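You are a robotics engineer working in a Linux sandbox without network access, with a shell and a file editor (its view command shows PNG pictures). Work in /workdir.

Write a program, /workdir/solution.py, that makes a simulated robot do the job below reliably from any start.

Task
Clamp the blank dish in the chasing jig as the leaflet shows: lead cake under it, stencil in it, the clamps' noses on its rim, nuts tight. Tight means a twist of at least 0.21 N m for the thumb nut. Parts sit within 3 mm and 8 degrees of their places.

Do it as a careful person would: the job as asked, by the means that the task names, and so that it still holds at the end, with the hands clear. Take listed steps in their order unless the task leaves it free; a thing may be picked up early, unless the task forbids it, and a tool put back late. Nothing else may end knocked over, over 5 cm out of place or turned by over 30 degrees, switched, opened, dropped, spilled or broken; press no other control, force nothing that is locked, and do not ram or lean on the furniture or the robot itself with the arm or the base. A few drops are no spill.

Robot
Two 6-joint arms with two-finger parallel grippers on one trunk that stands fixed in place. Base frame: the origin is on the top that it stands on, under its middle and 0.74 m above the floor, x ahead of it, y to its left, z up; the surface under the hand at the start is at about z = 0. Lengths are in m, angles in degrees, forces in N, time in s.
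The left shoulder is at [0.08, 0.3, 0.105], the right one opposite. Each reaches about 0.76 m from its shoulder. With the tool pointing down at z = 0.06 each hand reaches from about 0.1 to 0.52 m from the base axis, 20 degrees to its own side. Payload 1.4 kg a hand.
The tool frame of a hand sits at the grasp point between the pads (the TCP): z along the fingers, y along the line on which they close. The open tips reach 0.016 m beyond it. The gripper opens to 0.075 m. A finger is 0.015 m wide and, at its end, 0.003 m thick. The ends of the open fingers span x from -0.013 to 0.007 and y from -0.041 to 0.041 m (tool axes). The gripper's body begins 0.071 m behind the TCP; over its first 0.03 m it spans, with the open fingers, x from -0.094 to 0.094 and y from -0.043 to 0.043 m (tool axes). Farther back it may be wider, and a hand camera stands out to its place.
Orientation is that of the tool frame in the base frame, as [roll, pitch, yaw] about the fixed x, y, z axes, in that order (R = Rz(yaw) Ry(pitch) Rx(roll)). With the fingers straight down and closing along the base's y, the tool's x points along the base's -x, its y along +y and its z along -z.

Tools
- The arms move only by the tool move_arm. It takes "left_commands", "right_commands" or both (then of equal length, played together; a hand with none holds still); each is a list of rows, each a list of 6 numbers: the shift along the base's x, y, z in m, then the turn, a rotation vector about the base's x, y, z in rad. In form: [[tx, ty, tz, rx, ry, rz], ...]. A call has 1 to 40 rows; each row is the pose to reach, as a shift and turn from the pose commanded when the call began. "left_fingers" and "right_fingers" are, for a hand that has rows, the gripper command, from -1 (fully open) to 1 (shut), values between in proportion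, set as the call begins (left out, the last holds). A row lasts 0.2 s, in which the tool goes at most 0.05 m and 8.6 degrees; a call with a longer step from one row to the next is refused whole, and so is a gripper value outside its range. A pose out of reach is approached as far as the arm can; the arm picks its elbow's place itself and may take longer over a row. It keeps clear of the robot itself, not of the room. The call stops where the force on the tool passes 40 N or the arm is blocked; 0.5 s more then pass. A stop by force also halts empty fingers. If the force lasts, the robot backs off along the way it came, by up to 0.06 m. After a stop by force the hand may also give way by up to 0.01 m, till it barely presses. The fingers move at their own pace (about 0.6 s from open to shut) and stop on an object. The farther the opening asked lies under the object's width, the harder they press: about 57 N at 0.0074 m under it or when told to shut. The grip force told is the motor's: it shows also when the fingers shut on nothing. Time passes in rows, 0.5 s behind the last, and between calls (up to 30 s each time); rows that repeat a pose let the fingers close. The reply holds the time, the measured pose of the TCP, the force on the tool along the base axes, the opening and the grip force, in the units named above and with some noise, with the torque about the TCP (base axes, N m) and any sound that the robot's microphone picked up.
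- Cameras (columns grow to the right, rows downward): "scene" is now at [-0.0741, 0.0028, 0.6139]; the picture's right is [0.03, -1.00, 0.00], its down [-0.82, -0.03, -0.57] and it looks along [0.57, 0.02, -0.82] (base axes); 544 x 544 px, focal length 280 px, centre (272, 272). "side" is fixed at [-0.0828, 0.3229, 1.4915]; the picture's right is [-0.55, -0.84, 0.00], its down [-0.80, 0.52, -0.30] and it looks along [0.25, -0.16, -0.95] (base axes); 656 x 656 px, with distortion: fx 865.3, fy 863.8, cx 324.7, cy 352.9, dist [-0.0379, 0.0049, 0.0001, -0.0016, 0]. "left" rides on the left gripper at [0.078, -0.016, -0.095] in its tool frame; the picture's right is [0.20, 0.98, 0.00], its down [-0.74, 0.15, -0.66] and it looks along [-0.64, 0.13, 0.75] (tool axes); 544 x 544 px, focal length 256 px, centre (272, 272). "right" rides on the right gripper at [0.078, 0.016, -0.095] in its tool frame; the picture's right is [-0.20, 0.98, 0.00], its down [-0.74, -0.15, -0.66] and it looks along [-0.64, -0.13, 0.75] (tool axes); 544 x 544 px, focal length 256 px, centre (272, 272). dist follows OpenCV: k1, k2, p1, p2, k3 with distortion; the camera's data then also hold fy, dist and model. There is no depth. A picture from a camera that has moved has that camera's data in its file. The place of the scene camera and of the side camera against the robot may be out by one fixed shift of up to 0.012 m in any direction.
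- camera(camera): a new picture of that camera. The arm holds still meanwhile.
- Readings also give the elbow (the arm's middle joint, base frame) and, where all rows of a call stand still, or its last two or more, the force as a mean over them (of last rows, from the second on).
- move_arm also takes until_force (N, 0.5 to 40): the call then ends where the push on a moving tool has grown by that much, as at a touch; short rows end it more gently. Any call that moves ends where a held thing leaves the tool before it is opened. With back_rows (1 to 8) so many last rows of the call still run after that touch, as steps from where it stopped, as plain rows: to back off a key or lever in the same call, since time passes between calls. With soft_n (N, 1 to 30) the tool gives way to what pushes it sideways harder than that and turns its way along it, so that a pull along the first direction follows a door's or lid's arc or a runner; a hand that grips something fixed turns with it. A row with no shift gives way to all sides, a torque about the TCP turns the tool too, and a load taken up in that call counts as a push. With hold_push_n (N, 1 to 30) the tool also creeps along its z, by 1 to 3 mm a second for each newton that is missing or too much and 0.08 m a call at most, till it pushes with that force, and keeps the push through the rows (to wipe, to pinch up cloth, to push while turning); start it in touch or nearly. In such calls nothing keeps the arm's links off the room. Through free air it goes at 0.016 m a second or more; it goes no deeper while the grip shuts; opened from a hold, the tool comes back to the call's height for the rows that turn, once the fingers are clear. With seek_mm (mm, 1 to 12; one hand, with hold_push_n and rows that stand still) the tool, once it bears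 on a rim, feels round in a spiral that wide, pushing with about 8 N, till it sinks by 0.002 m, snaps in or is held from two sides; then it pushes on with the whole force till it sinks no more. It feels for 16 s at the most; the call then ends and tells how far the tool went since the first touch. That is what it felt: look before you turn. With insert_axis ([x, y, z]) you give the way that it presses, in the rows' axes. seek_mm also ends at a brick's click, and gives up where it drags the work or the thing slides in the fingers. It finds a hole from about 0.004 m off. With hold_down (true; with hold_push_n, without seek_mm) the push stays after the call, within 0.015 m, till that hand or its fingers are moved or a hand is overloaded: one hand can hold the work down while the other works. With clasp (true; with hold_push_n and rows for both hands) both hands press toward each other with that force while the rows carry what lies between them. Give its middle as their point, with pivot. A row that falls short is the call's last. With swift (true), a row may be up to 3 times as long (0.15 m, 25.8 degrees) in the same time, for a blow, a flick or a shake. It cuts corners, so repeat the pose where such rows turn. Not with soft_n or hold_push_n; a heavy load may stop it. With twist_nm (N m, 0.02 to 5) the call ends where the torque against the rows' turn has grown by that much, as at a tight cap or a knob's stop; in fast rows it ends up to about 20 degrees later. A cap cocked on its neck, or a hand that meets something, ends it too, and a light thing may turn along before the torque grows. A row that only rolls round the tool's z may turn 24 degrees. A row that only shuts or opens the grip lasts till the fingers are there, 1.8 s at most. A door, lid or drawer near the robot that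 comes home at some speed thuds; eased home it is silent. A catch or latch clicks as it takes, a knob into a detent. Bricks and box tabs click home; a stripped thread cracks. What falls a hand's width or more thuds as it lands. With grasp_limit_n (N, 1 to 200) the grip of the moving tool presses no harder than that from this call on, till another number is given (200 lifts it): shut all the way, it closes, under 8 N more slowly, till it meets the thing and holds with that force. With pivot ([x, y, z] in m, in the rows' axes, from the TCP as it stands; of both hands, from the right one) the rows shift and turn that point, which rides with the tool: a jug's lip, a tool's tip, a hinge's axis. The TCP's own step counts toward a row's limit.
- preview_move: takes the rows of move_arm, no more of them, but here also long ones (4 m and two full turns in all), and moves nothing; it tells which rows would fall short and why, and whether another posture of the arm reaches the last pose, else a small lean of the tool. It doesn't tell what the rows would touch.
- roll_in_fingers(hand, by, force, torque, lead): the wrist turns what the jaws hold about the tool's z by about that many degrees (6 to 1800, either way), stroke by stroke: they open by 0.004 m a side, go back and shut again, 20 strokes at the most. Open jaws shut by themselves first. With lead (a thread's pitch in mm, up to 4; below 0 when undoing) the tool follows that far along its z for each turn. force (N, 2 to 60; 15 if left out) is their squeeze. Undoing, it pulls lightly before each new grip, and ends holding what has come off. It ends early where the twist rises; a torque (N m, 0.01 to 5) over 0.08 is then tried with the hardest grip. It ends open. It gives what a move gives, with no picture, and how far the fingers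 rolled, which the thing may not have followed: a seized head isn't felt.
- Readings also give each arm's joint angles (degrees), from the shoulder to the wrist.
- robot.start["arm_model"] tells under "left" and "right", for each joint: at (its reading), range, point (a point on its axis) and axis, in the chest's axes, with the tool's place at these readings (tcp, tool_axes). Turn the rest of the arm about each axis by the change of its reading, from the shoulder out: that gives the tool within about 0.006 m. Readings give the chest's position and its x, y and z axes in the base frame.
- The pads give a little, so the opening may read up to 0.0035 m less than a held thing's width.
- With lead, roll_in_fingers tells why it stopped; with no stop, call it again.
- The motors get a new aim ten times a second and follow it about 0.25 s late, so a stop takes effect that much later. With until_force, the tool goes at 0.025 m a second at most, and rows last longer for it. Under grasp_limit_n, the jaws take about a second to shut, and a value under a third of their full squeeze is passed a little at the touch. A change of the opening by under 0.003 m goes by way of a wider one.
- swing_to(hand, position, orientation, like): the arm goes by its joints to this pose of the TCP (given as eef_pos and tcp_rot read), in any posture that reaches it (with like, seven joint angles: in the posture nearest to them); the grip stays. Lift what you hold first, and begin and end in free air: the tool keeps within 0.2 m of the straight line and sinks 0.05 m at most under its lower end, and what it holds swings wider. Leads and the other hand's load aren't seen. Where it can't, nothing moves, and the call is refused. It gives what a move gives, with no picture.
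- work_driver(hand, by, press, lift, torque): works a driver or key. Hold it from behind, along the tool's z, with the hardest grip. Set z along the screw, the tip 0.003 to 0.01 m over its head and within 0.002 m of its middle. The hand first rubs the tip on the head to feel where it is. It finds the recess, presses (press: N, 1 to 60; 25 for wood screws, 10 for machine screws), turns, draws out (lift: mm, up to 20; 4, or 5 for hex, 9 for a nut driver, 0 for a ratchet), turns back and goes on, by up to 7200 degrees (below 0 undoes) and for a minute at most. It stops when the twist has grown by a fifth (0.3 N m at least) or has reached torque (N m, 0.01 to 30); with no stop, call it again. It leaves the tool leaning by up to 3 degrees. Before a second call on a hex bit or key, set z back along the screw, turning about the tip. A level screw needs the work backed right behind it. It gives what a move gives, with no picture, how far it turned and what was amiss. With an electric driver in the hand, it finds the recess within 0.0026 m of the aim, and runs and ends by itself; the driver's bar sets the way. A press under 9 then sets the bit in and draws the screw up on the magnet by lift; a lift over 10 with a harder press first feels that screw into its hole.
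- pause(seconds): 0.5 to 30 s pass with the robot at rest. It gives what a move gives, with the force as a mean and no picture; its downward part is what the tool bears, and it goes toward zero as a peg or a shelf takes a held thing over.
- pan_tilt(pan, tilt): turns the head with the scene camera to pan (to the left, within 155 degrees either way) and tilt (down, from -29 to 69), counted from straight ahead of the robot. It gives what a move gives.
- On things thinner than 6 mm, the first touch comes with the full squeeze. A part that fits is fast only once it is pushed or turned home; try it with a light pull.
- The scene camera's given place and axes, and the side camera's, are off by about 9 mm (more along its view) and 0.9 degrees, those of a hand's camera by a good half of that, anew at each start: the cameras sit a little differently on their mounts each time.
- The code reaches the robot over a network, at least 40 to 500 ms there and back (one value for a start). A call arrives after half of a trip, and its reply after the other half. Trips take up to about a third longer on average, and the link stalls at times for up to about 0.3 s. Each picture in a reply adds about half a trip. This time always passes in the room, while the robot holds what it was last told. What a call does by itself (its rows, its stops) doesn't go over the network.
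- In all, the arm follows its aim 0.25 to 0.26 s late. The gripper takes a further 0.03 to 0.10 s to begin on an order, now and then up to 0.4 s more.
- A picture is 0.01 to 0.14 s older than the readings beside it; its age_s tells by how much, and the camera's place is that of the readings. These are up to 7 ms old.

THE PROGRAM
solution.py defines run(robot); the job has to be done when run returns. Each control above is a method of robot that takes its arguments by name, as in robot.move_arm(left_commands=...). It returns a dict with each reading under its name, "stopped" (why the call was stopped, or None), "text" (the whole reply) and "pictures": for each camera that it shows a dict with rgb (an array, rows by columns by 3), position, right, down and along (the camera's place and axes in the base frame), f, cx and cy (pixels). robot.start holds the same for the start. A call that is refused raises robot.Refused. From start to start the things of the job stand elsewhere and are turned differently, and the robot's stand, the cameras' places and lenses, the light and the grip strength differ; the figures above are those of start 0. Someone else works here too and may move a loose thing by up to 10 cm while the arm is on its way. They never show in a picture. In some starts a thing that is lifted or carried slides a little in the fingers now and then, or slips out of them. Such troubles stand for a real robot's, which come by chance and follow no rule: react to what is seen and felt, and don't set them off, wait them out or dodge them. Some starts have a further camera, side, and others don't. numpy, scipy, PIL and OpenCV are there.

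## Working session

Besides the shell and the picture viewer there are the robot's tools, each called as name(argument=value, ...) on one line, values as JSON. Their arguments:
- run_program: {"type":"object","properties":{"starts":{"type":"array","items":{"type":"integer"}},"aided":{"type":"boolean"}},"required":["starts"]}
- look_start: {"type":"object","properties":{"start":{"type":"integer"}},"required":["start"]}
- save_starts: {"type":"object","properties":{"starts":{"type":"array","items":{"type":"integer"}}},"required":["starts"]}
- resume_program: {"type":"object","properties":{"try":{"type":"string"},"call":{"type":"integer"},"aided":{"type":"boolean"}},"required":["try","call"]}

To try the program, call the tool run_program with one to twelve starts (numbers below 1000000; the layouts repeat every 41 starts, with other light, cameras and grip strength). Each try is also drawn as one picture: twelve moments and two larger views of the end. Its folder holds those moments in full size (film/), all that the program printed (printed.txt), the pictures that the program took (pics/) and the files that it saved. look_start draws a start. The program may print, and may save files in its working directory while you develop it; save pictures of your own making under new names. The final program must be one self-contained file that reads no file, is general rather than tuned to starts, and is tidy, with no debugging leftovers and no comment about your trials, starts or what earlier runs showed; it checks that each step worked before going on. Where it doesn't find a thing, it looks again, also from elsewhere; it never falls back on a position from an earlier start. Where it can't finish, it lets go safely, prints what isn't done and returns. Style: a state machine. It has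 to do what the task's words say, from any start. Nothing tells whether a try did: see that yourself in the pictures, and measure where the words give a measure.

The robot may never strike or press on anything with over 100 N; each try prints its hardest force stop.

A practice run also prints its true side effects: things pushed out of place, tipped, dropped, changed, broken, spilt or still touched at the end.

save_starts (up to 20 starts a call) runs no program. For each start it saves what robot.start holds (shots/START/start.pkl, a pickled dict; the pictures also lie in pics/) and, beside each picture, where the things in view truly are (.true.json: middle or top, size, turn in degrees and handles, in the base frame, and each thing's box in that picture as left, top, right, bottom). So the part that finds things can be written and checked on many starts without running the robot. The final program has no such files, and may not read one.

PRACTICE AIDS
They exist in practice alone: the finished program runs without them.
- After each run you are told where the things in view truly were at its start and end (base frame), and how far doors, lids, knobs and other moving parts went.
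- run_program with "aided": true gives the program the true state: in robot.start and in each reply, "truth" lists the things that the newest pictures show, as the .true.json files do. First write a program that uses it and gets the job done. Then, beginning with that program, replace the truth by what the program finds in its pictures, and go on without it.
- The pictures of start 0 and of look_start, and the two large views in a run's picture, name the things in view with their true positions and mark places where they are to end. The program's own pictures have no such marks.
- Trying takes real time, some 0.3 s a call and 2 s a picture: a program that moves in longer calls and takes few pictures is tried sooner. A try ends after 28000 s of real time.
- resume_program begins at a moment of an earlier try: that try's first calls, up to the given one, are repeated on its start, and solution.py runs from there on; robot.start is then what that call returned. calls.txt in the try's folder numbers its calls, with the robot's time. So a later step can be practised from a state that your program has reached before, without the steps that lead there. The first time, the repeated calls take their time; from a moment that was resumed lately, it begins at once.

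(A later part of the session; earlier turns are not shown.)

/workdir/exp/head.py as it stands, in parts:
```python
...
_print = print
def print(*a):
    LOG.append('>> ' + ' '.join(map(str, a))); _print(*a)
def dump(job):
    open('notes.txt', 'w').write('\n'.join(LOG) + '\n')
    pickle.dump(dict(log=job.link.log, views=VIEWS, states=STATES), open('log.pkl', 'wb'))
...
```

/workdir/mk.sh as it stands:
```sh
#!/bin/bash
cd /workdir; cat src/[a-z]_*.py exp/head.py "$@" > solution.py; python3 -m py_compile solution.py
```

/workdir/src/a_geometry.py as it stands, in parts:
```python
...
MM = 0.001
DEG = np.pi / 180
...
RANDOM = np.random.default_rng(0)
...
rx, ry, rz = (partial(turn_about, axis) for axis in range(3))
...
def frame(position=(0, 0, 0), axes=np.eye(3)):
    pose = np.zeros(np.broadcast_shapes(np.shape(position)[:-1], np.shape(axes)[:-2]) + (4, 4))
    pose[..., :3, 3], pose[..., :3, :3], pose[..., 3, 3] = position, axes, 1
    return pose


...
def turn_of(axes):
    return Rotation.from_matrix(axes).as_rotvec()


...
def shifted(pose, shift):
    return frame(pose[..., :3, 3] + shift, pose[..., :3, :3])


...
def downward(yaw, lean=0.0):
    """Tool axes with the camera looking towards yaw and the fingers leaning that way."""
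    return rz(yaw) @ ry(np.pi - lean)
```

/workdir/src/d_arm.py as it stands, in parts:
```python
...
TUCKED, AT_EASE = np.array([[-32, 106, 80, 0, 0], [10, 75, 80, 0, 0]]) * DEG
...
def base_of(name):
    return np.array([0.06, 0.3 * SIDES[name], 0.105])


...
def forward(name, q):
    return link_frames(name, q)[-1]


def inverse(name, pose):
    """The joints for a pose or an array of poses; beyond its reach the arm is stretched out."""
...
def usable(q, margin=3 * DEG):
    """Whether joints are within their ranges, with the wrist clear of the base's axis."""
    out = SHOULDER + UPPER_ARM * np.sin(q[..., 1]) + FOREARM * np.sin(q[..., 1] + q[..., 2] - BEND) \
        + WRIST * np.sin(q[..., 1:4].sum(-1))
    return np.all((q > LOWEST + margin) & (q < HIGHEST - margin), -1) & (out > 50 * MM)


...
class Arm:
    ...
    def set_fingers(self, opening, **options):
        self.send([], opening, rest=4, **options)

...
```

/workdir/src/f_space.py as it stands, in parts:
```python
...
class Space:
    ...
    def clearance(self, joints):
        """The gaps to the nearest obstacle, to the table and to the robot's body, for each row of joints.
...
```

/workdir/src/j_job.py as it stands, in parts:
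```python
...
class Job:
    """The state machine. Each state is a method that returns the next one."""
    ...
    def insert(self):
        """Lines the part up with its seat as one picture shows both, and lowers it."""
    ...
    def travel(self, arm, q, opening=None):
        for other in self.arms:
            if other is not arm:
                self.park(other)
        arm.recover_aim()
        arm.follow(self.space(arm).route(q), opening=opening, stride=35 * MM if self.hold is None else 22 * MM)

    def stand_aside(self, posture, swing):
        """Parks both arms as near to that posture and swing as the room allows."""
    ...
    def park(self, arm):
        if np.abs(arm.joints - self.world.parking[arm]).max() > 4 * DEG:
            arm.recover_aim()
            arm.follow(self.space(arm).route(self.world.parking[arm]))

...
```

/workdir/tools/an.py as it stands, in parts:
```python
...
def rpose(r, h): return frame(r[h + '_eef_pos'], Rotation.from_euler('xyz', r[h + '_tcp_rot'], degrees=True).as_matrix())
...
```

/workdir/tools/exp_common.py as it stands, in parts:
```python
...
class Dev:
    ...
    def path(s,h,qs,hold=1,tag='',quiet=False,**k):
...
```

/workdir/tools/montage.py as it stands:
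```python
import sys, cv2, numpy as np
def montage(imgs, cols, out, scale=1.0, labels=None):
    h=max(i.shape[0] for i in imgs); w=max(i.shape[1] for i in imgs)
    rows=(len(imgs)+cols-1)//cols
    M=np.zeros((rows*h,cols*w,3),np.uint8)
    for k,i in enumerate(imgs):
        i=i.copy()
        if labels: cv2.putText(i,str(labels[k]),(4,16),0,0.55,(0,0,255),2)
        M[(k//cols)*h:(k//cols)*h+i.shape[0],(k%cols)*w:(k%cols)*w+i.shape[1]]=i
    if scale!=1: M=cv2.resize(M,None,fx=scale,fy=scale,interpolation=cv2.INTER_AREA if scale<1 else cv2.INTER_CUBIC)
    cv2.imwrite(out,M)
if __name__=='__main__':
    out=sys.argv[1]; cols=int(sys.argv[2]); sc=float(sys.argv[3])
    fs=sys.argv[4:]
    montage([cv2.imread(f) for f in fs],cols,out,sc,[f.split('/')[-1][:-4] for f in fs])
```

View /workdir/runs/031_start38/film.png

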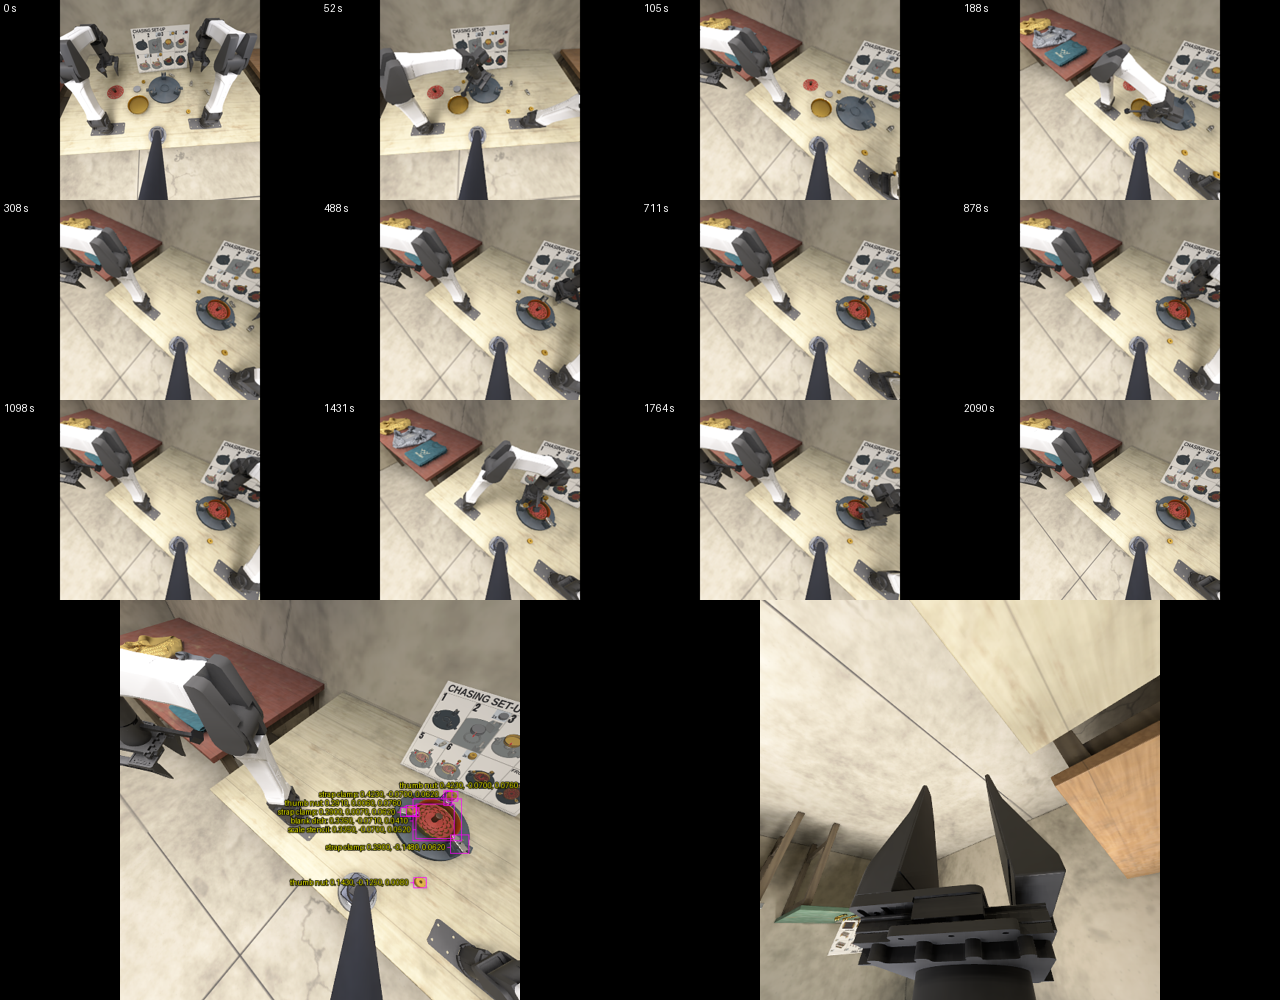

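```bash
cd /workdir; ls runs/031_start38 runs/031_start40; ls runs/031_start38/pics | wc -l; head -c 1500 runs/031_start38/calls.txt; grep -n -i "reach\|blocked\|stopped" runs/031_start38/calls.txt | head -20;  cat tools/sv.py
```

```text
runs/031_start38:
calls.txt
film
film.png
pics
printed.txt
solution.py

runs/031_start40:
calls.txt
film
film.png
pics
printed.txt
solution.py
284
1 1.4 s pan_tilt
2 1.6 s camera
3 8.5 s move_arm
4 14.0 s move_arm
5 20.6 s move_arm
6 20.8 s camera
7 25.9 s move_arm
8 26.1 s camera
9 32.2 s move_arm
10 32.4 s camera
11 35.9 s move_arm
12 36.1 s camera
13 44.2 s move_arm
14 52.2 s move_arm
15 53.5 s move_arm
16 53.7 s camera
17 60.2 s move_arm
18 60.4 s camera
19 66.4 s move_arm
20 66.6 s camera
21 74.0 s move_arm
22 74.2 s camera
23 81.0 s move_arm
24 85.3 s move_arm
25 88.4 s move_arm
26 91.5 s move_arm
27 93.1 s pan_tilt
28 93.2 s camera
29 98.2 s pan_tilt
30 98.3 s camera
31 104.6 s move_arm
32 107.7 s move_arm
33 109.8 s pan_tilt
34 110.0 s camera
35 115.0 s pan_tilt
36 115.2 s camera
37 125.3 s move_arm
38 125.5 s camera
39 130.4 s move_arm
40 130.6 s camera
41 132.2 s move_arm
42 134.0 s move_arm
43 135.7 s move_arm
44 138.6 s move_arm
45 138.8 s camera
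46 142.6 s move_arm
47 142.8 s camera
48 146.3 s move_arm
49 147.8 s move_arm
50 149.5 s move_arm
51 151.2 s move_arm
52 152.8 s move_arm
53 154.5 s move_arm
54 156.0 s move_arm
55 157.5 s move_arm
56 159.2 s move_arm
57 159.4 s camera
58 164.1 s move_arm
59 165.7 s move_arm
60 167.6 s move_arm
61 167.8 s camera
62 170.8 s move_arm
63 171.8 s move_arm
64 173.5 s move_arm
65 176.0 s move_arm
66 178.3 s move_arm
67 178.5 s camera
68 182.5 s move_arm
69 182.6 s camera
70 187.3 s move_arm
71 187.7 s camera
72 189.5 s move_arm
73 192.0 s move_arm
74 193.6 s move_arm
75 196.5 s move_arm
76 196.7 s camera
77 203.5 s move_arm
78 203.7 s camera
79 210.3 s move_arm
80 211.8 simport sys; sys.path.insert(0,'/workdir/tools')
from an import *
ims=[]
for a in sys.argv[1:]:
    run,idx=a.split(':'); run='/workdir/runs/'+run; D=loadrun(run)
    for i in idx.split(','):
        im=cv2.imread(picfile(run,D,int(i))); cv2.putText(im,run.split('/')[-1]+':'+i,(5,530),0,0.6,(0,255,0),2); ims.append(im)
n=3 if len(ims)>4 else 2
while len(ims)%n: ims.append(np.zeros_like(ims[0]))
cv2.imwrite('/workdir/v/m.png',np.vstack([np.hstack(ims[i:i+n]) for i in range(0,len(ims),n)]))
```

```bash
cd /workdir; ls runs/031_start38/pics | grep png | tr '\n' ' '; echo; cat runs/031_start38/pics/$(ls runs/031_start38/pics | grep json | sed -n 60p); echo; ls runs/031_start40/pics | grep png | tr '\n' ' '; grep -v "move_arm$\|camera$\|pan_tilt$" runs/031_start38/calls.txt | head -30;  grep -v "move_arm$\|camera$\|pan_tilt$" runs/031_start40/calls.txt | head -30
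```

```text
000_left.png 000_right.png 000_scene.png 000_side.png 002_scene.png 009_right.png 012_right.png 015_right.png 017_right.png 023_left.png 026_left.png 029_left.png 032_left.png 040_scene.png 042_scene.png 047_scene.png 049_scene.png 052_left.png 054_left.png 060_left.png 063_left.png 075_left.png 080_left.png 087_left.png 089_left.png 091_left.png 097_left.png 1000_right.png 100_left.png 1010_right.png 1021_right.png 1029_right.png 1038_right.png 110_left.png 117_left.png 119_left.png 122_left.png 127_left.png 130_left.png 137_left.png 141_left.png 145_left.png 148_left.png 155_left.png 160_right.png 162_right.png 169_right.png 171_right.png 178_right.png 181_right.png 183_right.png 188_right.png 191_right.png 196_right.png 207_right.png 215_right.png 218_right.png 220_right.png 225_right.png 227_right.png 232_right.png 237_right.png 239_right.png 248_right.png 250_right.png 252_right.png 261_right.png 263_right.png 267_right.png 273_right.png 282_right.png 284_right.png 286_right.png 293_right.png 296_right.png 300_right.png 314_right.png 318_right.png 323_right.png 326_right.png 330_right.png 332_right.png 336_right.png 341_right.png 348_right.png 350_right.png 352_right.png 361_right.png 363_right.png 366_right.png 373_right.png 375_right.png 383_right.png 400_right.png 402_right.png 409_right.png 417_right.png 419_right.png 426_right.png 428_right.png 431_right.png 433_right.png 441_right.png 444_right.png 566_right.png 571_left.png 685_left.png 690_right.png 698_right.png 708_right.png 716_right.png 729_right.png 738_right.png 746_right.png 754_right.png 763_right.png 775_right.png 784_right.png 794_right.png 802_right.png 811_right.png 819_right.png 828_right.png 836_right.png 844_right.png 852_right.png 862_right.png 871_right.png 881_right.png 890_right.png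 898_right.png 906_right.png 915_right.png 923_right.png 932_right.png 940_right.png 948_right.png 956_right.png 964_right.png 975_right.png 983_right.png 991_right.png 
{"position": [0.3231, -0.0795, 0.2121], "right": [-0.9426, -0.3339, 0.0063], "down": [-0.1946, 0.5644, 0.8023], "along": [-0.2715, 0.755, -0.5969], "f": 256.5, "cx": 272.0, "cy": 272.0, "age_s": 0.097}
000_left.png 000_right.png 000_scene.png 000_side.png 002_scene.png 010_right.png 013_right.png 016_right.png 019_right.png 025_left.png 028_left.png 031_left.png 034_left.png 042_scene.png 044_scene.png 049_scene.png 051_scene.png 054_left.png 056_left.png 061_left.png 063_left.png 066_left.png 073_left.png 075_left.png 079_left.png 086_left.png 093_left.png 095_left.png 097_left.png 107_left.png 109_left.png 114_left.png 124_left.png 137_left.png 143_left.png 150_left.png 152_left.png 155_left.png 160_left.png 163_left.png 165_left.png 167_left.png 174_left.png 180_right.png 182_right.png 188_right.png 193_right.png 195_right.png 197_right.png 202_right.png 206_right.png 209_right.png 211_right.png 216_right.png 219_right.png 225_right.png 234_right.png 243_right.png 245_right.png 248_right.png 253_right.png 255_right.png 259_right.png 262_right.png 266_right.png 274_right.png 276_right.png 279_right.png 284_right.png 286_right.png 289_right.png 295_right.png 298_right.png 307_right.png 309_right.png 311_right.png 315_right.png 318_right.png 326_right.png 341_right.png 345_right.png 348_right.png 355_right.png 357_right.png 359_right.png 370_right.png 372_right.png 375_right.png 383_right.png 427_scene.png 429_scene.png 433_scene.png 435_scene.png 436_right.png 438_right.png 440_right.png 442_right.png 444_right.png 446_right.png 449_right.png 451_right.png 453_right.png 457_left.png 459_left.png 461_left.png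 465_right.png 467_right.png 468_left.png 472_left.png 474_left.png 479_right.png 481_right.png 484_left.png 490_scene.png 492_scene.png 496_scene.png 498_scene.png 499_right.png 501_right.png 503_right.png 505_right.png 507_right.png 509_right.png 511_right.png 514_right.png 516_right.png 519_left.png 521_left.png 523_left.png 527_right.png 529_right.png 531_right.png 533_right.png 534_left.png 538_left.png 540_left.png 544_right.png 546_right.png 548_right.png 550_right.png 552_right.png 554_right.png 559_left.png 338 680.5 s swing_to
345 693.1 s swing_to
349 703.1 s swing_to
354 714.9 s swing_to
363 732.6 s swing_to
370 745.8 s swing_to
344 692.1 s swing_to
349 701.7 s swing_to
354 711.7 s swing_to
359 721.1 s swing_to
364 729.9 s swing_to
368 737.4 s swing_to
373 746.3 s swing_to
376 749.6 s swing_to
```

```bash
cd /workdir; cat > tools/sp.py <<'P'
import sys, glob, cv2, json, numpy as np
ims=[]
for a in sys.argv[1:]:
    run,idx=a.split(':')
    for i in idx.split(','):
        f=glob.glob(f'/workdir/runs/{run}/pics/{int(i):03d}_*.png')[0]
        im=cv2.resize(cv2.imread(f),(400,400),interpolation=cv2.INTER_AREA)[:330]
        cv2.putText(im,f.split('/')[-1][:-4]+' '+str(np.round(np.array(json.load(open(f[:-4]+'.json'))['position'])*1000).astype(int)),(5,320),0,0.5,(0,255,0),2); ims.append(im)
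n=4
while len(ims)%n: ims.append(np.zeros_like(ims[0]))
cv2.imwrite('/workdir/v/m.png',np.vstack([np.hstack(ims[i:i+n]) for i in range(0,len(ims),n)]))
P
python3 tools/sp.py 031_start38:363,366,373,375,383,400,402,409,417,419,426,428,431,433,441,444
```

```text
(no output)
```

View /workdir/v/m.png

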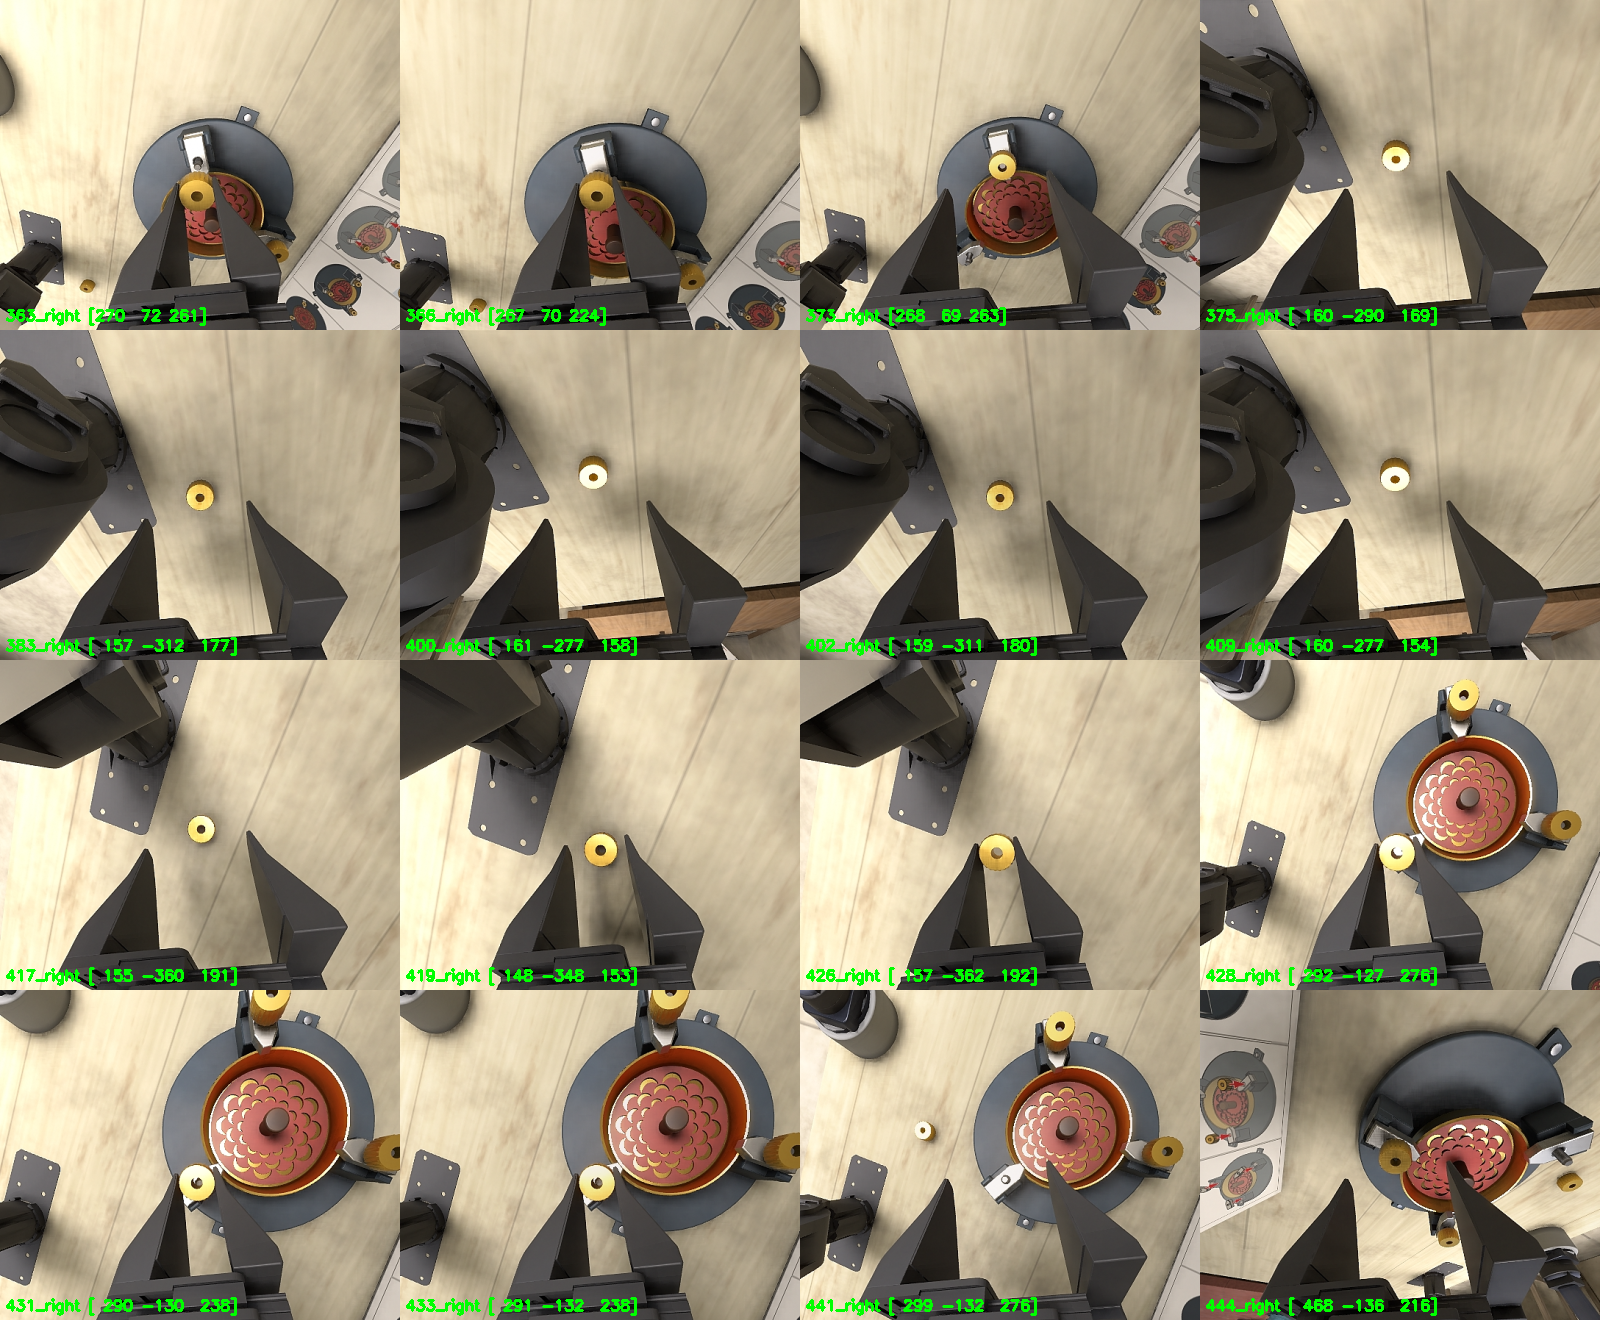

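```bash
cd /workdir; python3 tools/sp.py 031_start40:375,383,427,429,433,435,436,438; cat exp/xdrag.py; cat exp/head.py; cat tools/an.py | head -60
```

```text
def true_place(job, kind):
    job.link.picture(job.arm.name)
    t = [t for t in job.link.log[-1][2].get('truth', []) if NAMES.get(t['name']) == kind]
    return [np.round(np.array(x['centre']) * 1e3, 1) for x in t]

def x_choose(self):
    global PRESS_ANGLES, DRAG_FORCE
    part = self.part = self.world.loose('stencil')[0]
    far = part.pose[0, 3] > 0.68 or getattr(self, 'far', False)
    self.far = far
    self.n = getattr(self, 'n', -1) + 1
    if self.arm: print('true', true_place(self, 'stencil'), 'believed', show(part.pose))
    if far:
        if self.n >= 2: return self.finish
        self.plan = plan_drag(self.world, part)
    else:
        variants = [([(0, 0)], 7), ([(30, 0)], 7), ([(42, 80), (42, -80)], 7), ([(30, 0)], 3), ([(42, 80), (42, -80)], 14)]
        if self.n >= len(variants): return self.finish
        PRESS_ANGLES, DRAG_FORCE = variants[self.n]
        self.plan = plan_drag(self.world, part)
        if self.plan.arm is None: print('no plan', variants[self.n]); return self.choose
    print('variant', PRESS_ANGLES[:2], DRAG_FORCE, show(self.plan.tool), 'spot', show(self.plan.spot))
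    arm = self.arm = self.plan.arm
    self.travel(arm, arm.need(backed(self.plan.tool, HOVER)), FULL_OPENING)
    self.world.relocate(arm.look(), arm, part, 35 * MM)
    self.plan = plan_drag(self.world, part)
    arm = self.arm = self.plan.arm
    self.travel(arm, arm.need(backed(self.plan.tool, HOVER)), FULL_OPENING)
    print('before', true_place(self, 'stencil'), show(self.plan.tool), 'spot', show(self.plan.spot))
    return self.drag
x_choose.__name__ = 'choose'
Job.choose = x_choose


import pickle
VERBOSE = 0
SHORT = False
MOST_SECONDS = 1500 if SHORT else 2700
VIEWS, TORQUES, STATES = [], [], []
UNITS = np.r_[[1e3] * 3, [1 / DEG] * 3]
NAMES = {'lead cake': 'cake', 'blank dish': 'dish', 'scale stencil': 'stencil', 'strap clamp': 'clamp', 'thumb nut': 'nut'}
np.set_printoptions(precision=2, suppress=True, linewidth=200)
LOG = []
def wrap(a, period=2 * np.pi): return (a + period / 2) % period - period / 2
def show(T): return '%s %s' % (np.round(T[:3, 3] * 1e3, 1), np.round(Rotation.from_matrix(T[:3, :3]).as_euler('xyz', degrees=True), 1))
def note(job, *what):
    LOG.append('%d t%.0f ' % (len(job.link.log) - 1, job.link.readings['t']) + ' '.join(map(str, what)))
    if len(what) == 1 and isinstance(what[0], str):
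        w = job.world
        STATES.append(dict(n=len(job.link.log) - 1, state=what[0], jig=w.jig, leaflet=w.leaflet, step=job.step, parts=[dict(p.__dict__, failures=len(p.failures)) for p in w.parts], hold=job.hold, arm=job.arm and job.arm.name, parking={a.name: q for a, q in w.parking.items()}, arms={a.name: {k: copy.copy(v) for k, v in a.__dict__.items() if k != 'link'} for a in job.arms}, scene_error=job.scene_error))
def off_truth(job, kind, pose):
    t = [t for t in job.link.log[-1][2].get('truth', []) if NAMES.get(t['name']) == kind]
    if not t: return ''
    c = apply(pose, (-0.45 * MM * (kind == 'clamp'), 0, HEIGHTS[kind] / 2))
    t = min(t, key=lambda t: np.linalg.norm(t['centre'] - c))
    return 'off %s yaw %.0f tilt %s' % (np.round((c - t['centre']) * 1e3, 1), wrap(yaw_of(pose) - (t['yaw'] + 180) * DEG) / DEG * (kind == 'clamp'), t['tilt'])
_print = print
def print(*a):
    LOG.append('>> ' + ' '.join(map(str, a))); _print(*a)
def dump(job):
    open('notes.txt', 'w').write('\n'.join(LOG) + '\n')
    pickle.dump(dict(log=job.link.log, views=VIEWS, states=STATES), open('log.pkl', 'wb'))
def truth_of(job, kind, pose):
    t = [t for t in job.link.log[-1][2].get('truth', []) if NAMES.get(t['name']) == kind]
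    if not t: return ''
    t = min(t, key=lambda t: np.linalg.norm(t['centre'] - pose[:3, 3]))
    return 'true %s tilt %s' % (np.round(apply(inv(job.world.jig), np.array(t['centre'])) * 1e3, 1), t['tilt'])
def inventory(job):
    return ' '.join('%s(%.0f,%.0f q%.2f)' % (p.kind[:2], *p.pose[:2, 3] / MM, p.quality) for p in sorted(job.world.parts, key=lambda p: p.kind) if p.seat is None)
import sys, glob, pickle, types
def load_src(pattern='src/[a-z]_*.py'):
    m = types.ModuleType('S'); src = ''.join(open(f).read() for f in sorted(glob.glob('/workdir/' + pattern)))
    exec(compile('VERBOSE=False\nVIEWS=[]\n' + src, 'S', 'exec'), m.__dict__); return m
S = load_src(); globals().update({k: v for k, v in S.__dict__.items() if not k.startswith('__')})
np.set_printoptions(precision=2, suppress=True, linewidth=220)
def rpose(r, h): return frame(r[h + '_eef_pos'], Rotation.from_euler('xyz', r[h + '_tcp_rot'], degrees=True).as_matrix())
def jac(h, q):
    T = forward(h, q); J = np.zeros((6, 6))
    for i in range(6):
        U = forward(h, q + 1e-6 * np.eye(6)[i]); J[:3, i] = (U - T)[:3, 3] / 1e-6; J[3:, i] = turn_of(U[:3, :3] @ T[:3, :3].T) / 1e-6
    return J
def moves(log, h):
    aim = rpose(log[0][2], h); q = inverse(h, aim); out = []
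    for i, (c, a, r, p) in enumerate(log):
        if c == 'swing_to' and a['hand'] == h: aim = frame(a['position'], Rotation.from_euler('xyz', a['orientation'], degrees=True).as_matrix())
        elif c == 'move_arm' and h + '_commands' in a:
            x = np.array(a[h + '_commands'][-1]); aim = frame(aim[:3, 3] + x[:3], Rotation.from_rotvec(x[3:]).as_matrix() @ aim[:3, :3])
        else: continue
        q1 = inverse(h, rpose(r, h))
        out.append(dict(i=i, aim=inverse(h, aim), q=q1, dq=q1 - q, tau=jac(h, q1).T @ np.r_[r[h + '_contact_force'], r[h + '_torque']], r=r, a=a)); q = q1
    return out
from montage import montage
def getview(run, D, index):
    v = [v for v in D['views'] if v['index'] == index][0]
    pic = dict(D['log'][index][3][v['name']]); pic['rgb'] = cv2.imread(picfile(run, D, index))[..., ::-1].copy()
    view = View(pic, v['pose']); view.blocked[385:] = True; view.tool = v['pose'] @ inv(v['mount']); view.joints = v['joints']; view.name = v['name']
    view.screens = fingers_shape(v['width']).moved(view.tool).solids; view.truth = D['log'][index][2].get('truth'); view.width = v['width']; view.index = index
    return view
def draw(view, items=(), z=2, roi=None):
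    im = cv2.resize(np.ascontiguousarray(view.rgb[..., ::-1]), None, fx=z, fy=z, interpolation=cv2.INTER_CUBIC)
    for shape, pose, col in items:
        for u, v in view.edges(shape, pose)[1]: cv2.circle(im, (int(((u + 0.5) * z - 0.5) * 16), int(((v + 0.5) * z - 0.5) * 16)), 14, col, -1, cv2.LINE_AA, 4)
    if roi is not None:
        u, v, s = map(int, roi); im = np.pad(im, ((s * z, s * z), (s * z, s * z), (0, 0)))[max(v, 0) * z:(max(v, 0) + 2 * s) * z, max(u, 0) * z:(max(u, 0) + 2 * s) * z]
    return np.ascontiguousarray(im)

def picfile(run, D, index):
    name = D['log'][index][1]['camera']; calls = [i for i, l in enumerate(D['log']) if l[0] == 'camera' and l[1]['camera'] == name]
    files = sorted(glob.glob(f'{run}/pics/*_{name}.png'), key=lambda f: int(f.split('/')[-1].split('_')[0]))
    return files[len(files) - len(calls) + calls.index(index)]
def loadrun(run): return pickle.load(open(run + '/log.pkl', 'rb'))

NAMES={'lead cake':'cake','blank dish':'dish','scale stencil':'stencil','strap clamp':'clamp','thumb nut':'nut'}
class FakeArm(Arm):
    def __init__(s,name,r=None):
        s.name=name; s.errors=np.zeros(11); s.mount=MOUNTS[name]; s.barred=[]; s.home=np.array([0.5,25,78,76,0,0])*DEG; s.q=np.r_[70*DEG*SIDES[name],TUCKED] if r is None else inverse(name, rpose(r,name))
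    joints=property(lambda s:s.q)
def readings_at(D, index):
    return next(l[2] for l in D['log'][index::-1] if 'left_eef_pos' in l[2])
def world_at(D, index, st=None):
    st = st or [s for s in D['states'] if s['n']<=index][-1]
    arms=[FakeArm(n, readings_at(D,index)) for n in SIDES]
    for a in arms: a.errors = np.r_[st['arms'][a.name]['errors'],0,0][:11]; a.home=st['arms'][a.name]['home']
    w=World(arms); w.jig, w.leaflet = st['jig'], st['leaflet']
    return w, st
def sceneview(run, D, index, error=np.eye(4)):
    pic = dict(D['log'][index][3]['scene']); pic['rgb'] = cv2.imread(picfile(run, D, index))[..., ::-1].copy()
    v = View(pic); v.pose = error @ v.pose; v.index = index
    return v
```

View /workdir/v/m.png

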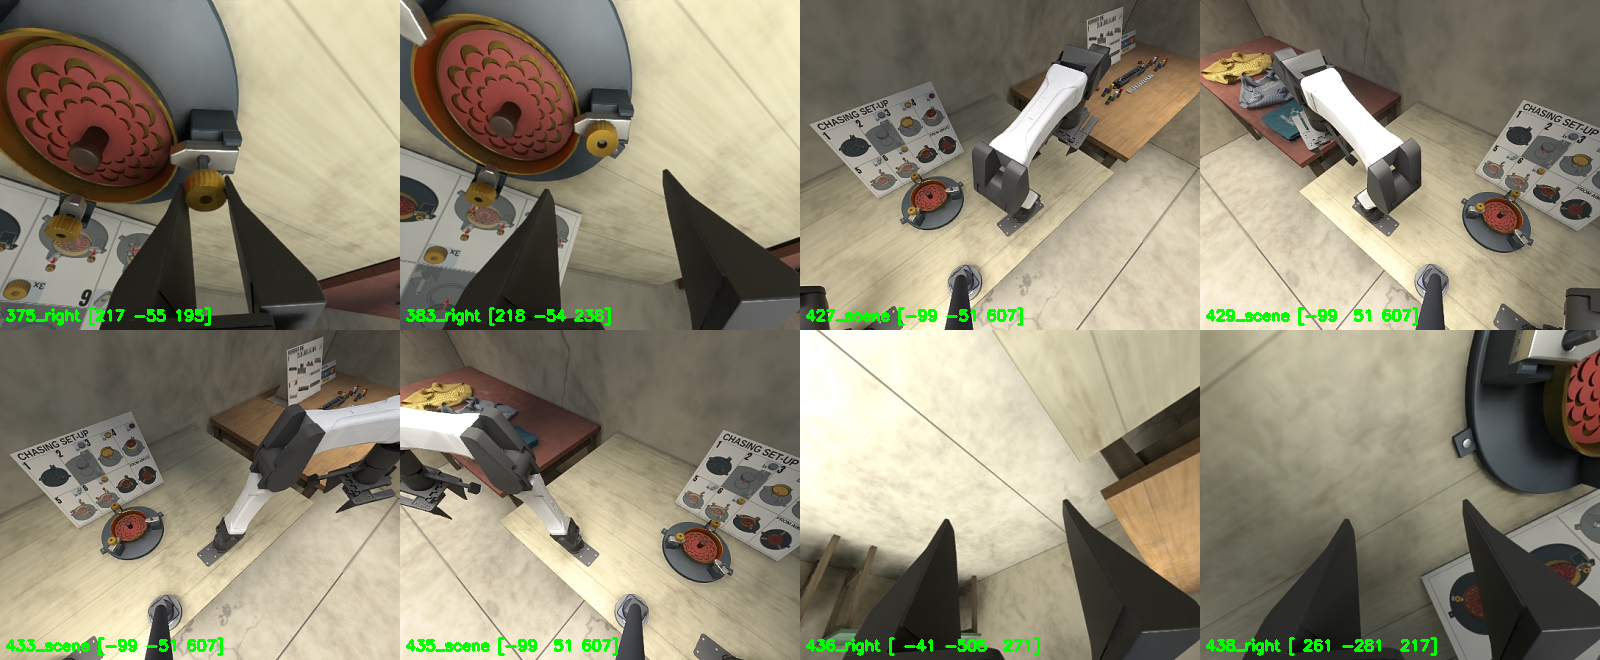

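```bash
cd /workdir; export OMP_NUM_THREADS=1; cat > tools/oor.py <<'P'
import sys; sys.path.insert(0,'/workdir/tools')
from an import *
import re
n=0
for f in sorted(glob.glob('/workdir/runs/0[23]*/log.pkl')):
    try: D=pickle.load(open(f,'rb'))
    except Exception as e: continue
    for i,(c,a,r,p) in enumerate(D['log']):
        t=r.get('text','')
        if c=='preview_move' and n<2: print(f,i,'PREVIEW',t[:600]); n+=1
        if c=='move_arm' and ('out of reach' in t or 'body' in t):
            h='left' if 'left_commands' in a else 'right'
            print(f.split('/')[-2],i,h,len(a[h+'_commands']),np.round(inverse(h,rpose(r,h))/DEG),np.round(r[h+'_eef_pos'],3),'|',[l for l in t.split('\n') if 'reach' in l or 'body' in l][0][:330])
P
python3 tools/oor.py | tail -40; grep -l preview_move -r old exp tools | head
```

```text
022_start14 147 right 26 [-11. -37. 138.  71.  19.  75.] [ 0.19 -0.34  0.08] | right hand out of reach, approached as far as the arm can: row 24 (row 24: the arm would meet the robot's body; short by 0.003 m and 1.0 degrees)
022_start18 209 right 4 [ 90.  -9. 133.  49.  -3. -25.] [ 0.07 -0.09  0.04] | right hand out of reach, approached as far as the arm can: row 3 (row 3: the arm would meet the robot's body; short by 0.004 m and 0.0 degrees)
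022_start18 210 right 2 [ 90.  -9. 133.  49.  -3. -25.] [ 0.07 -0.09  0.04] | right hand out of reach, approached as far as the arm can: row 1 (row 1: the arm would meet the robot's body; short by 0.003 m and 1.0 degrees)
024_start9 180 right 11 [ 84.  22. 103.  83.   8. -16.] [ 0.12 -0.1   0.07] | right hand out of reach, approached as far as the arm can: row 9 (row 9: the arm would meet the robot's body; short by 0.004 m and 1.0 degrees)
025_start1 162 left 10 [ -84.   39.   66.   74.   17. -102.] [ 0.02 -0.16  0.08] | left hand out of reach, approached as far as the arm can: row 3 (row 3: the arm would meet the robot's body; short by 0.01 m and 0.0 degrees)
025_start15 119 left 16 [  5.  74.  14.  29.   3. -75.] [0.79 0.31 0.13] | left hand out of reach, approached as far as the arm can: row 9 (row 9: the arm is stretched; short by 0.008 m and 0.0 degrees)
025_start3 237 right 11 [ 43. -30. 138.  72.   1.  41.] [ 0.12 -0.21  0.07] | right hand out of reach, approached as far as the arm can: row 3 (row 3: the arm would meet the robot's body; short by 0.005 m and 0.0 degrees)
025_start3 248 right 7 [ 43. -29. 136.  74.   1.  42.] [ 0.12 -0.21  0.08] | right hand out of reach, approached as far as the arm can: row 2 (row 2: the arm would meet the robot's body; short by 0.015 m and 1.0 degrees)
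025_start7 283 left 7 [  8. -21. 138.  72.   4. -35.] [0.16 0.28 0.07] | left hand out of reach, approached as far as the arm can: row 3 (row 3: the arm would meet the robot's body; short by 0.011 m and 0.0 degrees)
025_start7 313 left 8 [  9. -21. 137.  73.   4. -35.] [0.16 0.28 0.07] | left hand out of reach, approached as far as the arm can: row 2 (row 2: the arm would meet the robot's body; short by 0.003 m and 0.0 degrees)
025_start7 318 left 23 [-39. -19. 134.  76. -12.  27.] [0.17 0.28 0.08] | stopped in row 20 (left hand): the arm was blocked (arm near the robot's body); the commanded pose is now the measured one
025_start7 322 left 21 [ -3. -31. 136.  74.  -2. -36.] [0.16 0.28 0.08] | left hand out of reach, approached as far as the arm can: row 18 (row 18: the arm would meet the robot's body; short by 0.003 m and 4.0 degrees)
025_start7 327 left 18 [-45. -17. 135.  77. -12.  32.] [0.17 0.27 0.08] | left hand out of reach, approached as far as the arm can: row 15 (row 15: the arm would meet the robot's body; short by 0.002 m and 5.0 degrees)
025_start7 332 left 19 [-10. -38. 140.  70.  -8. -37.] [0.17 0.28 0.08] | left hand out of reach, approached as far as the arm can: row 17 (row 17: the arm would meet the robot's body; short by 0.004 m and 1.0 degrees)
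026_start12 251 left 6 [-21. -36. 143.  63.  10.  56.] [0.19 0.26 0.06] | left hand out of reach, approached as far as the arm can: row 3 (row 3: the arm would meet the robot's body; short by 0.01 m and 2.0 degrees)
028_start2 39 right 40 [-78.  -7. 140.  67. -24.  51.] [ 0.18 -0.39  0.06] | right hand out of reach, approached as far as the arm can: row 9 (row 9: the arm would meet the robot's body; short by 0.003 m and 6.0 degrees)
028_start22 82 right 20 [ 86.   4. 129.   3.  -4.  -0.] [0.08 0.1  0.04] | right hand out of reach, approached as far as the arm can: row 17 (row 17: the arm would meet the robot's body; short by 0.004 m and 0.0 degrees)
028_start22 99 left 10 [ -1. -24. 147.  65.  32. -87.] [0.18 0.17 0.07] | left hand out of reach, approached as far as the arm can: row 1 (row 1: the arm would meet the robot's body; short by 0.004 m and 1.0 degrees)
029_start22 77 left 30 [ -3. -24. 145.  65.  29. -88.] [0.18 0.17 0.07] | left hand out of reach, approached as far as the arm can: row 28 (row 28: the arm would meet the robot's body; short by 0.007 m and 1.0 degrees)
030_start46 315 left 22 [-101.  -25.  133.   75.  -20. -100.] [0.05 0.14 0.08] | left hand out of reach, approached as far as the arm can: row 20 (row 20: the arm would meet the robot's body; short by 0.014 m and 5.0 degrees)
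030_start46 391 left 6 [-111.  -22.  134.   73.   -1.   72.] [0.05 0.16 0.07] | left hand out of reach, approached as far as the arm can: row 2 (row 2: the arm would meet the robot's body; short by 0.013 m and 0.0 degrees)
030_start46 398 left 8 [-98. -24. 134.  74.   9.  86.] [0.06 0.15 0.07] | stopped in row 1 (left hand): the arm was blocked (arm near the robot's body); the commanded pose is now the measured one
030_start46 404 left 7 [-108.  -23.  134.   72.   -1.   77.] [0.06 0.15 0.07] | left hand out of reach, approached as far as the arm can: row 2 (row 2: the arm would meet the robot's body; short by 0.013 m and 0.0 degrees)
030_start52 268 right 13 [ 29. -23. 135.  75.  -4.  29.] [ 0.13 -0.22  0.08] | right hand out of reach, approached as far as the arm can: row 11 (row 11: the arm would meet the robot's body; short by 0.007 m and 1.0 degrees)
exp/selfcol.py
tools/e2.py
tools/oor.py
```

```bash
cd /workdir; cat exp/selfcol.py; cat tools/e2.py; ls runs | head -30 | tr '\n' ' '; grep -rl "preview" runs/*/calls.txt | head
```

```text
def run(robot):
    import re, time
    job = Job(robot)
    out = []
    for arm in job.arms:
        job.park(arm)
    for arm in job.arms:
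        job.choose_parking(arm); job.park(arm)
    for arm in job.arms:
        other = [a for a in job.arms if a is not arm][0]
        job.travel(arm, np.array([-25 * SIDES[arm.name], -10, 95, 80, 0, 0]) * DEG)
        for opening in (75 * MM, 40 * MM):
            arm.set_fingers(opening)
            space = job.space(arm, opening)
            n = 0
            while n < 220:
                c = [base_of(arm.name), base_of(other.name), np.zeros(3)][n % 3]
                a, r = RANDOM.uniform(-2.2, 2.2), RANDOM.uniform(0.05, 0.25)
                tool = frame((c[0] + r * np.cos(a), c[1] + r * np.sin(a), 0.017), downward(RANDOM.uniform(-np.pi, np.pi), RANDOM.uniform(-40, 50) * DEG))
                away = unit(np.array([np.cos(a), np.sin(a), 0.5]))
                qs = inverse(arm.name, shifted(tool, away * np.linspace(0.1, 0, 21)[:, None]))
                if not usable(qs).all(): continue
                g = space.clearance(qs)[0]
                if g[0] < 0.045 or g[-1] > 0.03: continue
                lead = np.linspace(arm.aim, qs[0], 20)[1:]
                if space.clearance(lead)[0].min() < 0.04: continue
                qs = np.vstack([lead, qs]); origin = forward(arm.name, arm.aim)
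                rows = [[*map(float, p[:3, 3] - origin[:3, 3]), *map(float, turn_of(p[:3, :3] @ origin[:3, :3].T))] for p in forward(arm.name, qs)]
                try:
                    reply = robot.preview_move(**{arm.name + '_commands': rows})
                except robot.Refused as e:
                    print('refused', e); n += 1; continue
                out.append(dict(name=arm.name, qs=qs, opening=opening, text=reply['text'], other=other.joints, keys=list(reply)))
                n += 1
        job.park(arm)
    pickle.dump(out, open('selfcol.pkl', 'wb'))
def run(robot):
    d=Dev(robot)
    try:
        r=robot.preview_move(right_commands=[[0,0,0,0,0,0],[0.5,0,0,0,0,0]]); print(r)
        J=np.array([0.33,0.02,0])
        for h in ('right','left'):
            sg=-SIDE[h]
            base=np.array([0.06,0.3*SIDE[h],0]); az=np.degrees(np.arctan2(*(J-base)[1::-1])); u=(J-base)/np.linalg.norm(J-base); v=np.array([-u[1],u[0],0])
            d.go(h,[0.3,0.25*SIDE[h],0.16],down(az/2,10))
            views=[(0,0,0.14,0,10),(0,0,0.13,40,5),(0,0,0.13,80,0),(0,0,0.13,110,0),(-0.03,0,0.13,0,0),(0,0,0.13,-40,5),(0,0,0.13,-80,0),(0,0,0.13,-110,0),(-0.03,0,0.13,0,0),
                   (0.05,0,0.16,0,25),(0.0,0,0.2,0,20),(0.03,0.06,0.14,10,20),(0.03,-0.06,0.14,-10,20),(-0.08,0.0,0.13,0,0),(-0.1,0.0,0.13,0,25),(-0.12,0,0.15,0,-10),(-0.06,0.06,0.13,40,0),(-0.06,-0.06,0.13,-40,0),(0.06,0,0.125,0,25),(0.1,0,0.125,0,35),(-0.02,0,0.13,0,0)]
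            for a,b,z,y,t in views:
                if d.go(h,J+a*u+b*v+[0,0,z],down(az+y,t)): d.call('camera','jig',camera=h)
            if h=='right':
                q0=d.qc[h].copy()
                for k,a in enumerate(list(np.arange(0.5,3.1,0.5))+list(np.arange(2.5,-3.1,-0.5))+list(np.arange(-2.5,0.1,0.5))):
                    d.path(h,[q0+np.radians(a)*np.array([1,1,-1,-0.8,1,1])],tag='st%.1f'%a); d.call('camera','stair',camera=h)
            d.go(h,[0.3,0.25*SIDE[h],0.16],down(az/2,10))
            d.go(h,[0.25,0.45*SIDE[h],0.16],down(-az,10))
        d.call('camera','scene',camera='scene'); d.call('camera','side',camera='side')
        d.go('right',[0.38,-0.1,0.25],down(70,80)); d.go('left',[0.36,0.14,0.22],down(-70,45))
        d.call('camera','scene',camera='scene'); d.call('camera','side',camera='side'); d.call('camera','other',camera='left'); d.call('camera','other',camera='right')
    finally: d.save()
003_start5 004_start0 005_start0 006_start0 007_start0 008_start0 009_start0 010_start0 011_start0 012_start0 013_start0 014_start0 015_start0 016_start1 016_start10 016_start11 016_start12 016_start2 016_start3 016_start4 016_start5 016_start6 016_start7 016_start8 016_start9 017_start12 017_start13 017_start15 017_start17 017_start19 runs/005_start0/calls.txt
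runs/015_start0/calls.txt
```

```bash
cd /workdir; export OMP_NUM_THREADS=1; ls runs/015_start0; python3 - <<'P'
import pickle
o=pickle.load(open('runs/015_start0/selfcol.pkl','rb'))
print(len(o))
for x in o[:9]: print(x['name'],x['opening'],len(x['qs']),x['keys'],x['text'][:700],'\n')
P
cat > exp/xguard.py <<'P'


def run(robot):
    job = Job(robot)
    out = []
    for arm in job.arms:
        job.park(arm)
    job.stand_aside(AT_EASE, 60)
    for arm in job.arms[::-1]:
        job.travel(arm, np.array([0, -5, 100, 75, 0, 0]) * DEG)
        for opening in (75 * MM, 43 * MM, 0):
            arm.set_fingers(opening)
            space = job.space(arm, opening)
            n = 0
            while n < (150 if arm.name == 'right' else 60):
                c = base_of(arm.name)
                a, r = RANDOM.uniform(-2.0, 2.0), RANDOM.uniform(0.04, 0.1)
                spin = 0 if opening else RANDOM.choice([0, 80, -80])
                axes = downward(RANDOM.uniform(-np.pi, np.pi), RANDOM.uniform(-45, 55) * DEG) @ rz(spin * DEG)
                tool = frame((c[0] + r * np.cos(a), c[1] + r * np.sin(a), RANDOM.uniform(0.012, 0.08)), axes)
                qs = inverse(arm.name, shifted(tool, np.array([np.cos(a), np.sin(a), 0]) * np.linspace(0.145, 0, 30)[:, None]))
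                ok = np.cumprod(usable(qs)).astype(bool)
                qs = qs[ok]
                if len(qs) < 15: continue
                g = space.clearance(qs)
                if g[2, 0] < 0.04 or g[2, -1] > 0.0 or g[1].min() < 0 or g[0, 0] < 0.03: continue
                lead = np.linspace(arm.aim, qs[0], 11)[1:]
                if space.clearance(lead)[[0, 2]].min() < 0.035: continue
                qs = np.vstack([lead, qs]); origin = forward(arm.name, arm.aim)
                rows = [[*map(float, p[:3, 3] - origin[:3, 3]), *map(float, turn_of(p[:3, :3] @ origin[:3, :3].T))] for p in forward(arm.name, qs)]
                n += 1
                try:
                    reply = robot.preview_move(**{arm.name + '_commands': rows})
                except robot.Refused as e:
                    _print('refused', e); continue
                out.append(dict(name=arm.name, qs=qs, opening=opening, text=reply['text']))
        job.park(arm)
    pickle.dump(out, open('guard.pkl', 'wb'))
P
./mk.sh exp/xguard.py
```

```text
calls.txt
film
film.png
pics
printed.txt
selfcol.pkl
solution.py
880
left 0.075 40 ['stopped', 'text', 'every row is in reach', 'pictures'] every row is in reach 

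left 0.075 40 ['stopped', 'text', 'left hand would fall short', 'pictures'] left hand would fall short: row 36, 37, 38, 39, 40 (row 36: the arm would meet the robot's body; short by 0.006 m and 0.0 degrees; no clear posture reaches the last pose from here) 

left 0.075 40 ['stopped', 'text', 'left hand would fall short', 'pictures'] left hand would fall short: row 32, 33, 34, 35, 36, 37, 38, 39, 40 (row 32: the arm would meet the robot's body; short by 0.006 m and 0.0 degrees; no clear posture reaches the last pose from here) 

left 0.075 40 ['stopped', 'text', 'every row is in reach', 'pictures'] every row is in reach 

left 0.075 40 ['stopped', 'text', 'left hand would fall short', 'pictures'] left hand would fall short: row 35, 36, 37, 38, 39, 40 (row 35: the arm would meet the robot's body; short by 0.004 m and 0.0 degrees; no clear posture reaches the last pose from here) 

left 0.075 40 ['stopped', 'text', 'left hand would fall short', 'pictures'] left hand would fall short: row 35, 36, 37, 38, 39, 40 (row 35: the arm would meet the robot's body; short by 0.006 m and 0.0 degrees; no clear posture reaches the last pose from here; it does with the tool turned by [-18.0, 24.0, -3.0] degrees about the base axes) 

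left 0.075 40 ['stopped', 'text', 'left hand would fall short', 'pictures'] left hand would fall short: row 34, 35, 36, 37, 38, 39, 40 (row 34: the arm would meet the robot's body; short by 0.003 m and 0.0 degrees; no clear posture reaches the last pose from here) 

left 0.075 40 ['stopped', 'text', 'every row is in reach', 'pictures'] every row is in reach 

left 0.075 40 ['stopped', 'text', 'every row is in reach', 'pictures'] every row is in reach 
```

run_program(starts=[40], aided=true)

```text
start 40: the program ran to its end; ended at 73 s after 642 calls; force stops 0; side effects: none; picture: runs/032_start40/film.png
truly, at the start (base frame, m): lead cake middle [0.511, 0.229, 0.007], turned -131.0 degrees; blank dish middle [0.264, 0.219, 0.016], turned -170.0 degrees; scale stencil middle [0.399, 0.386, 0.018], turned 175.0 degrees; strap clamp middle [0.418, -0.362, 0.006], turned -138.0 degrees; strap clamp middle [0.313, -0.437, 0.006], turned -104.0 degrees; strap clamp middle [0.26, -0.296, 0.006], turned 104.0 degrees; thumb nut middle [0.461, -0.421, 0.008], turned 162.0 degrees; thumb nut middle [0.122, -0.37, 0.008], turned 158.0 degrees; thumb nut middle [0.361, -0.25, 0.008], turned 49.0 degrees; jig leaflet middle [0.584, -0.115, 0.133], turned -92.0 degrees
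truly, at the end (base frame, m): lead cake middle [0.511, 0.229, 0.007], turned -131.0 degrees; blank dish middle [0.264, 0.219, 0.016], turned -170.0 degrees; scale stencil middle [0.399, 0.386, 0.018], turned 175.0 degrees; strap clamp middle [0.418, -0.362, 0.006], turned -138.0 degrees; strap clamp middle [0.313, -0.437, 0.006], turned -104.0 degrees; strap clamp middle [0.26, -0.296, 0.006], turned 104.0 degrees; thumb nut middle [0.461, -0.421, 0.008], turned 162.0 degrees; thumb nut middle [0.122, -0.37, 0.008], turned 158.0 degrees; thumb nut middle [0.361, -0.25, 0.008], turned 49.0 degrees
```

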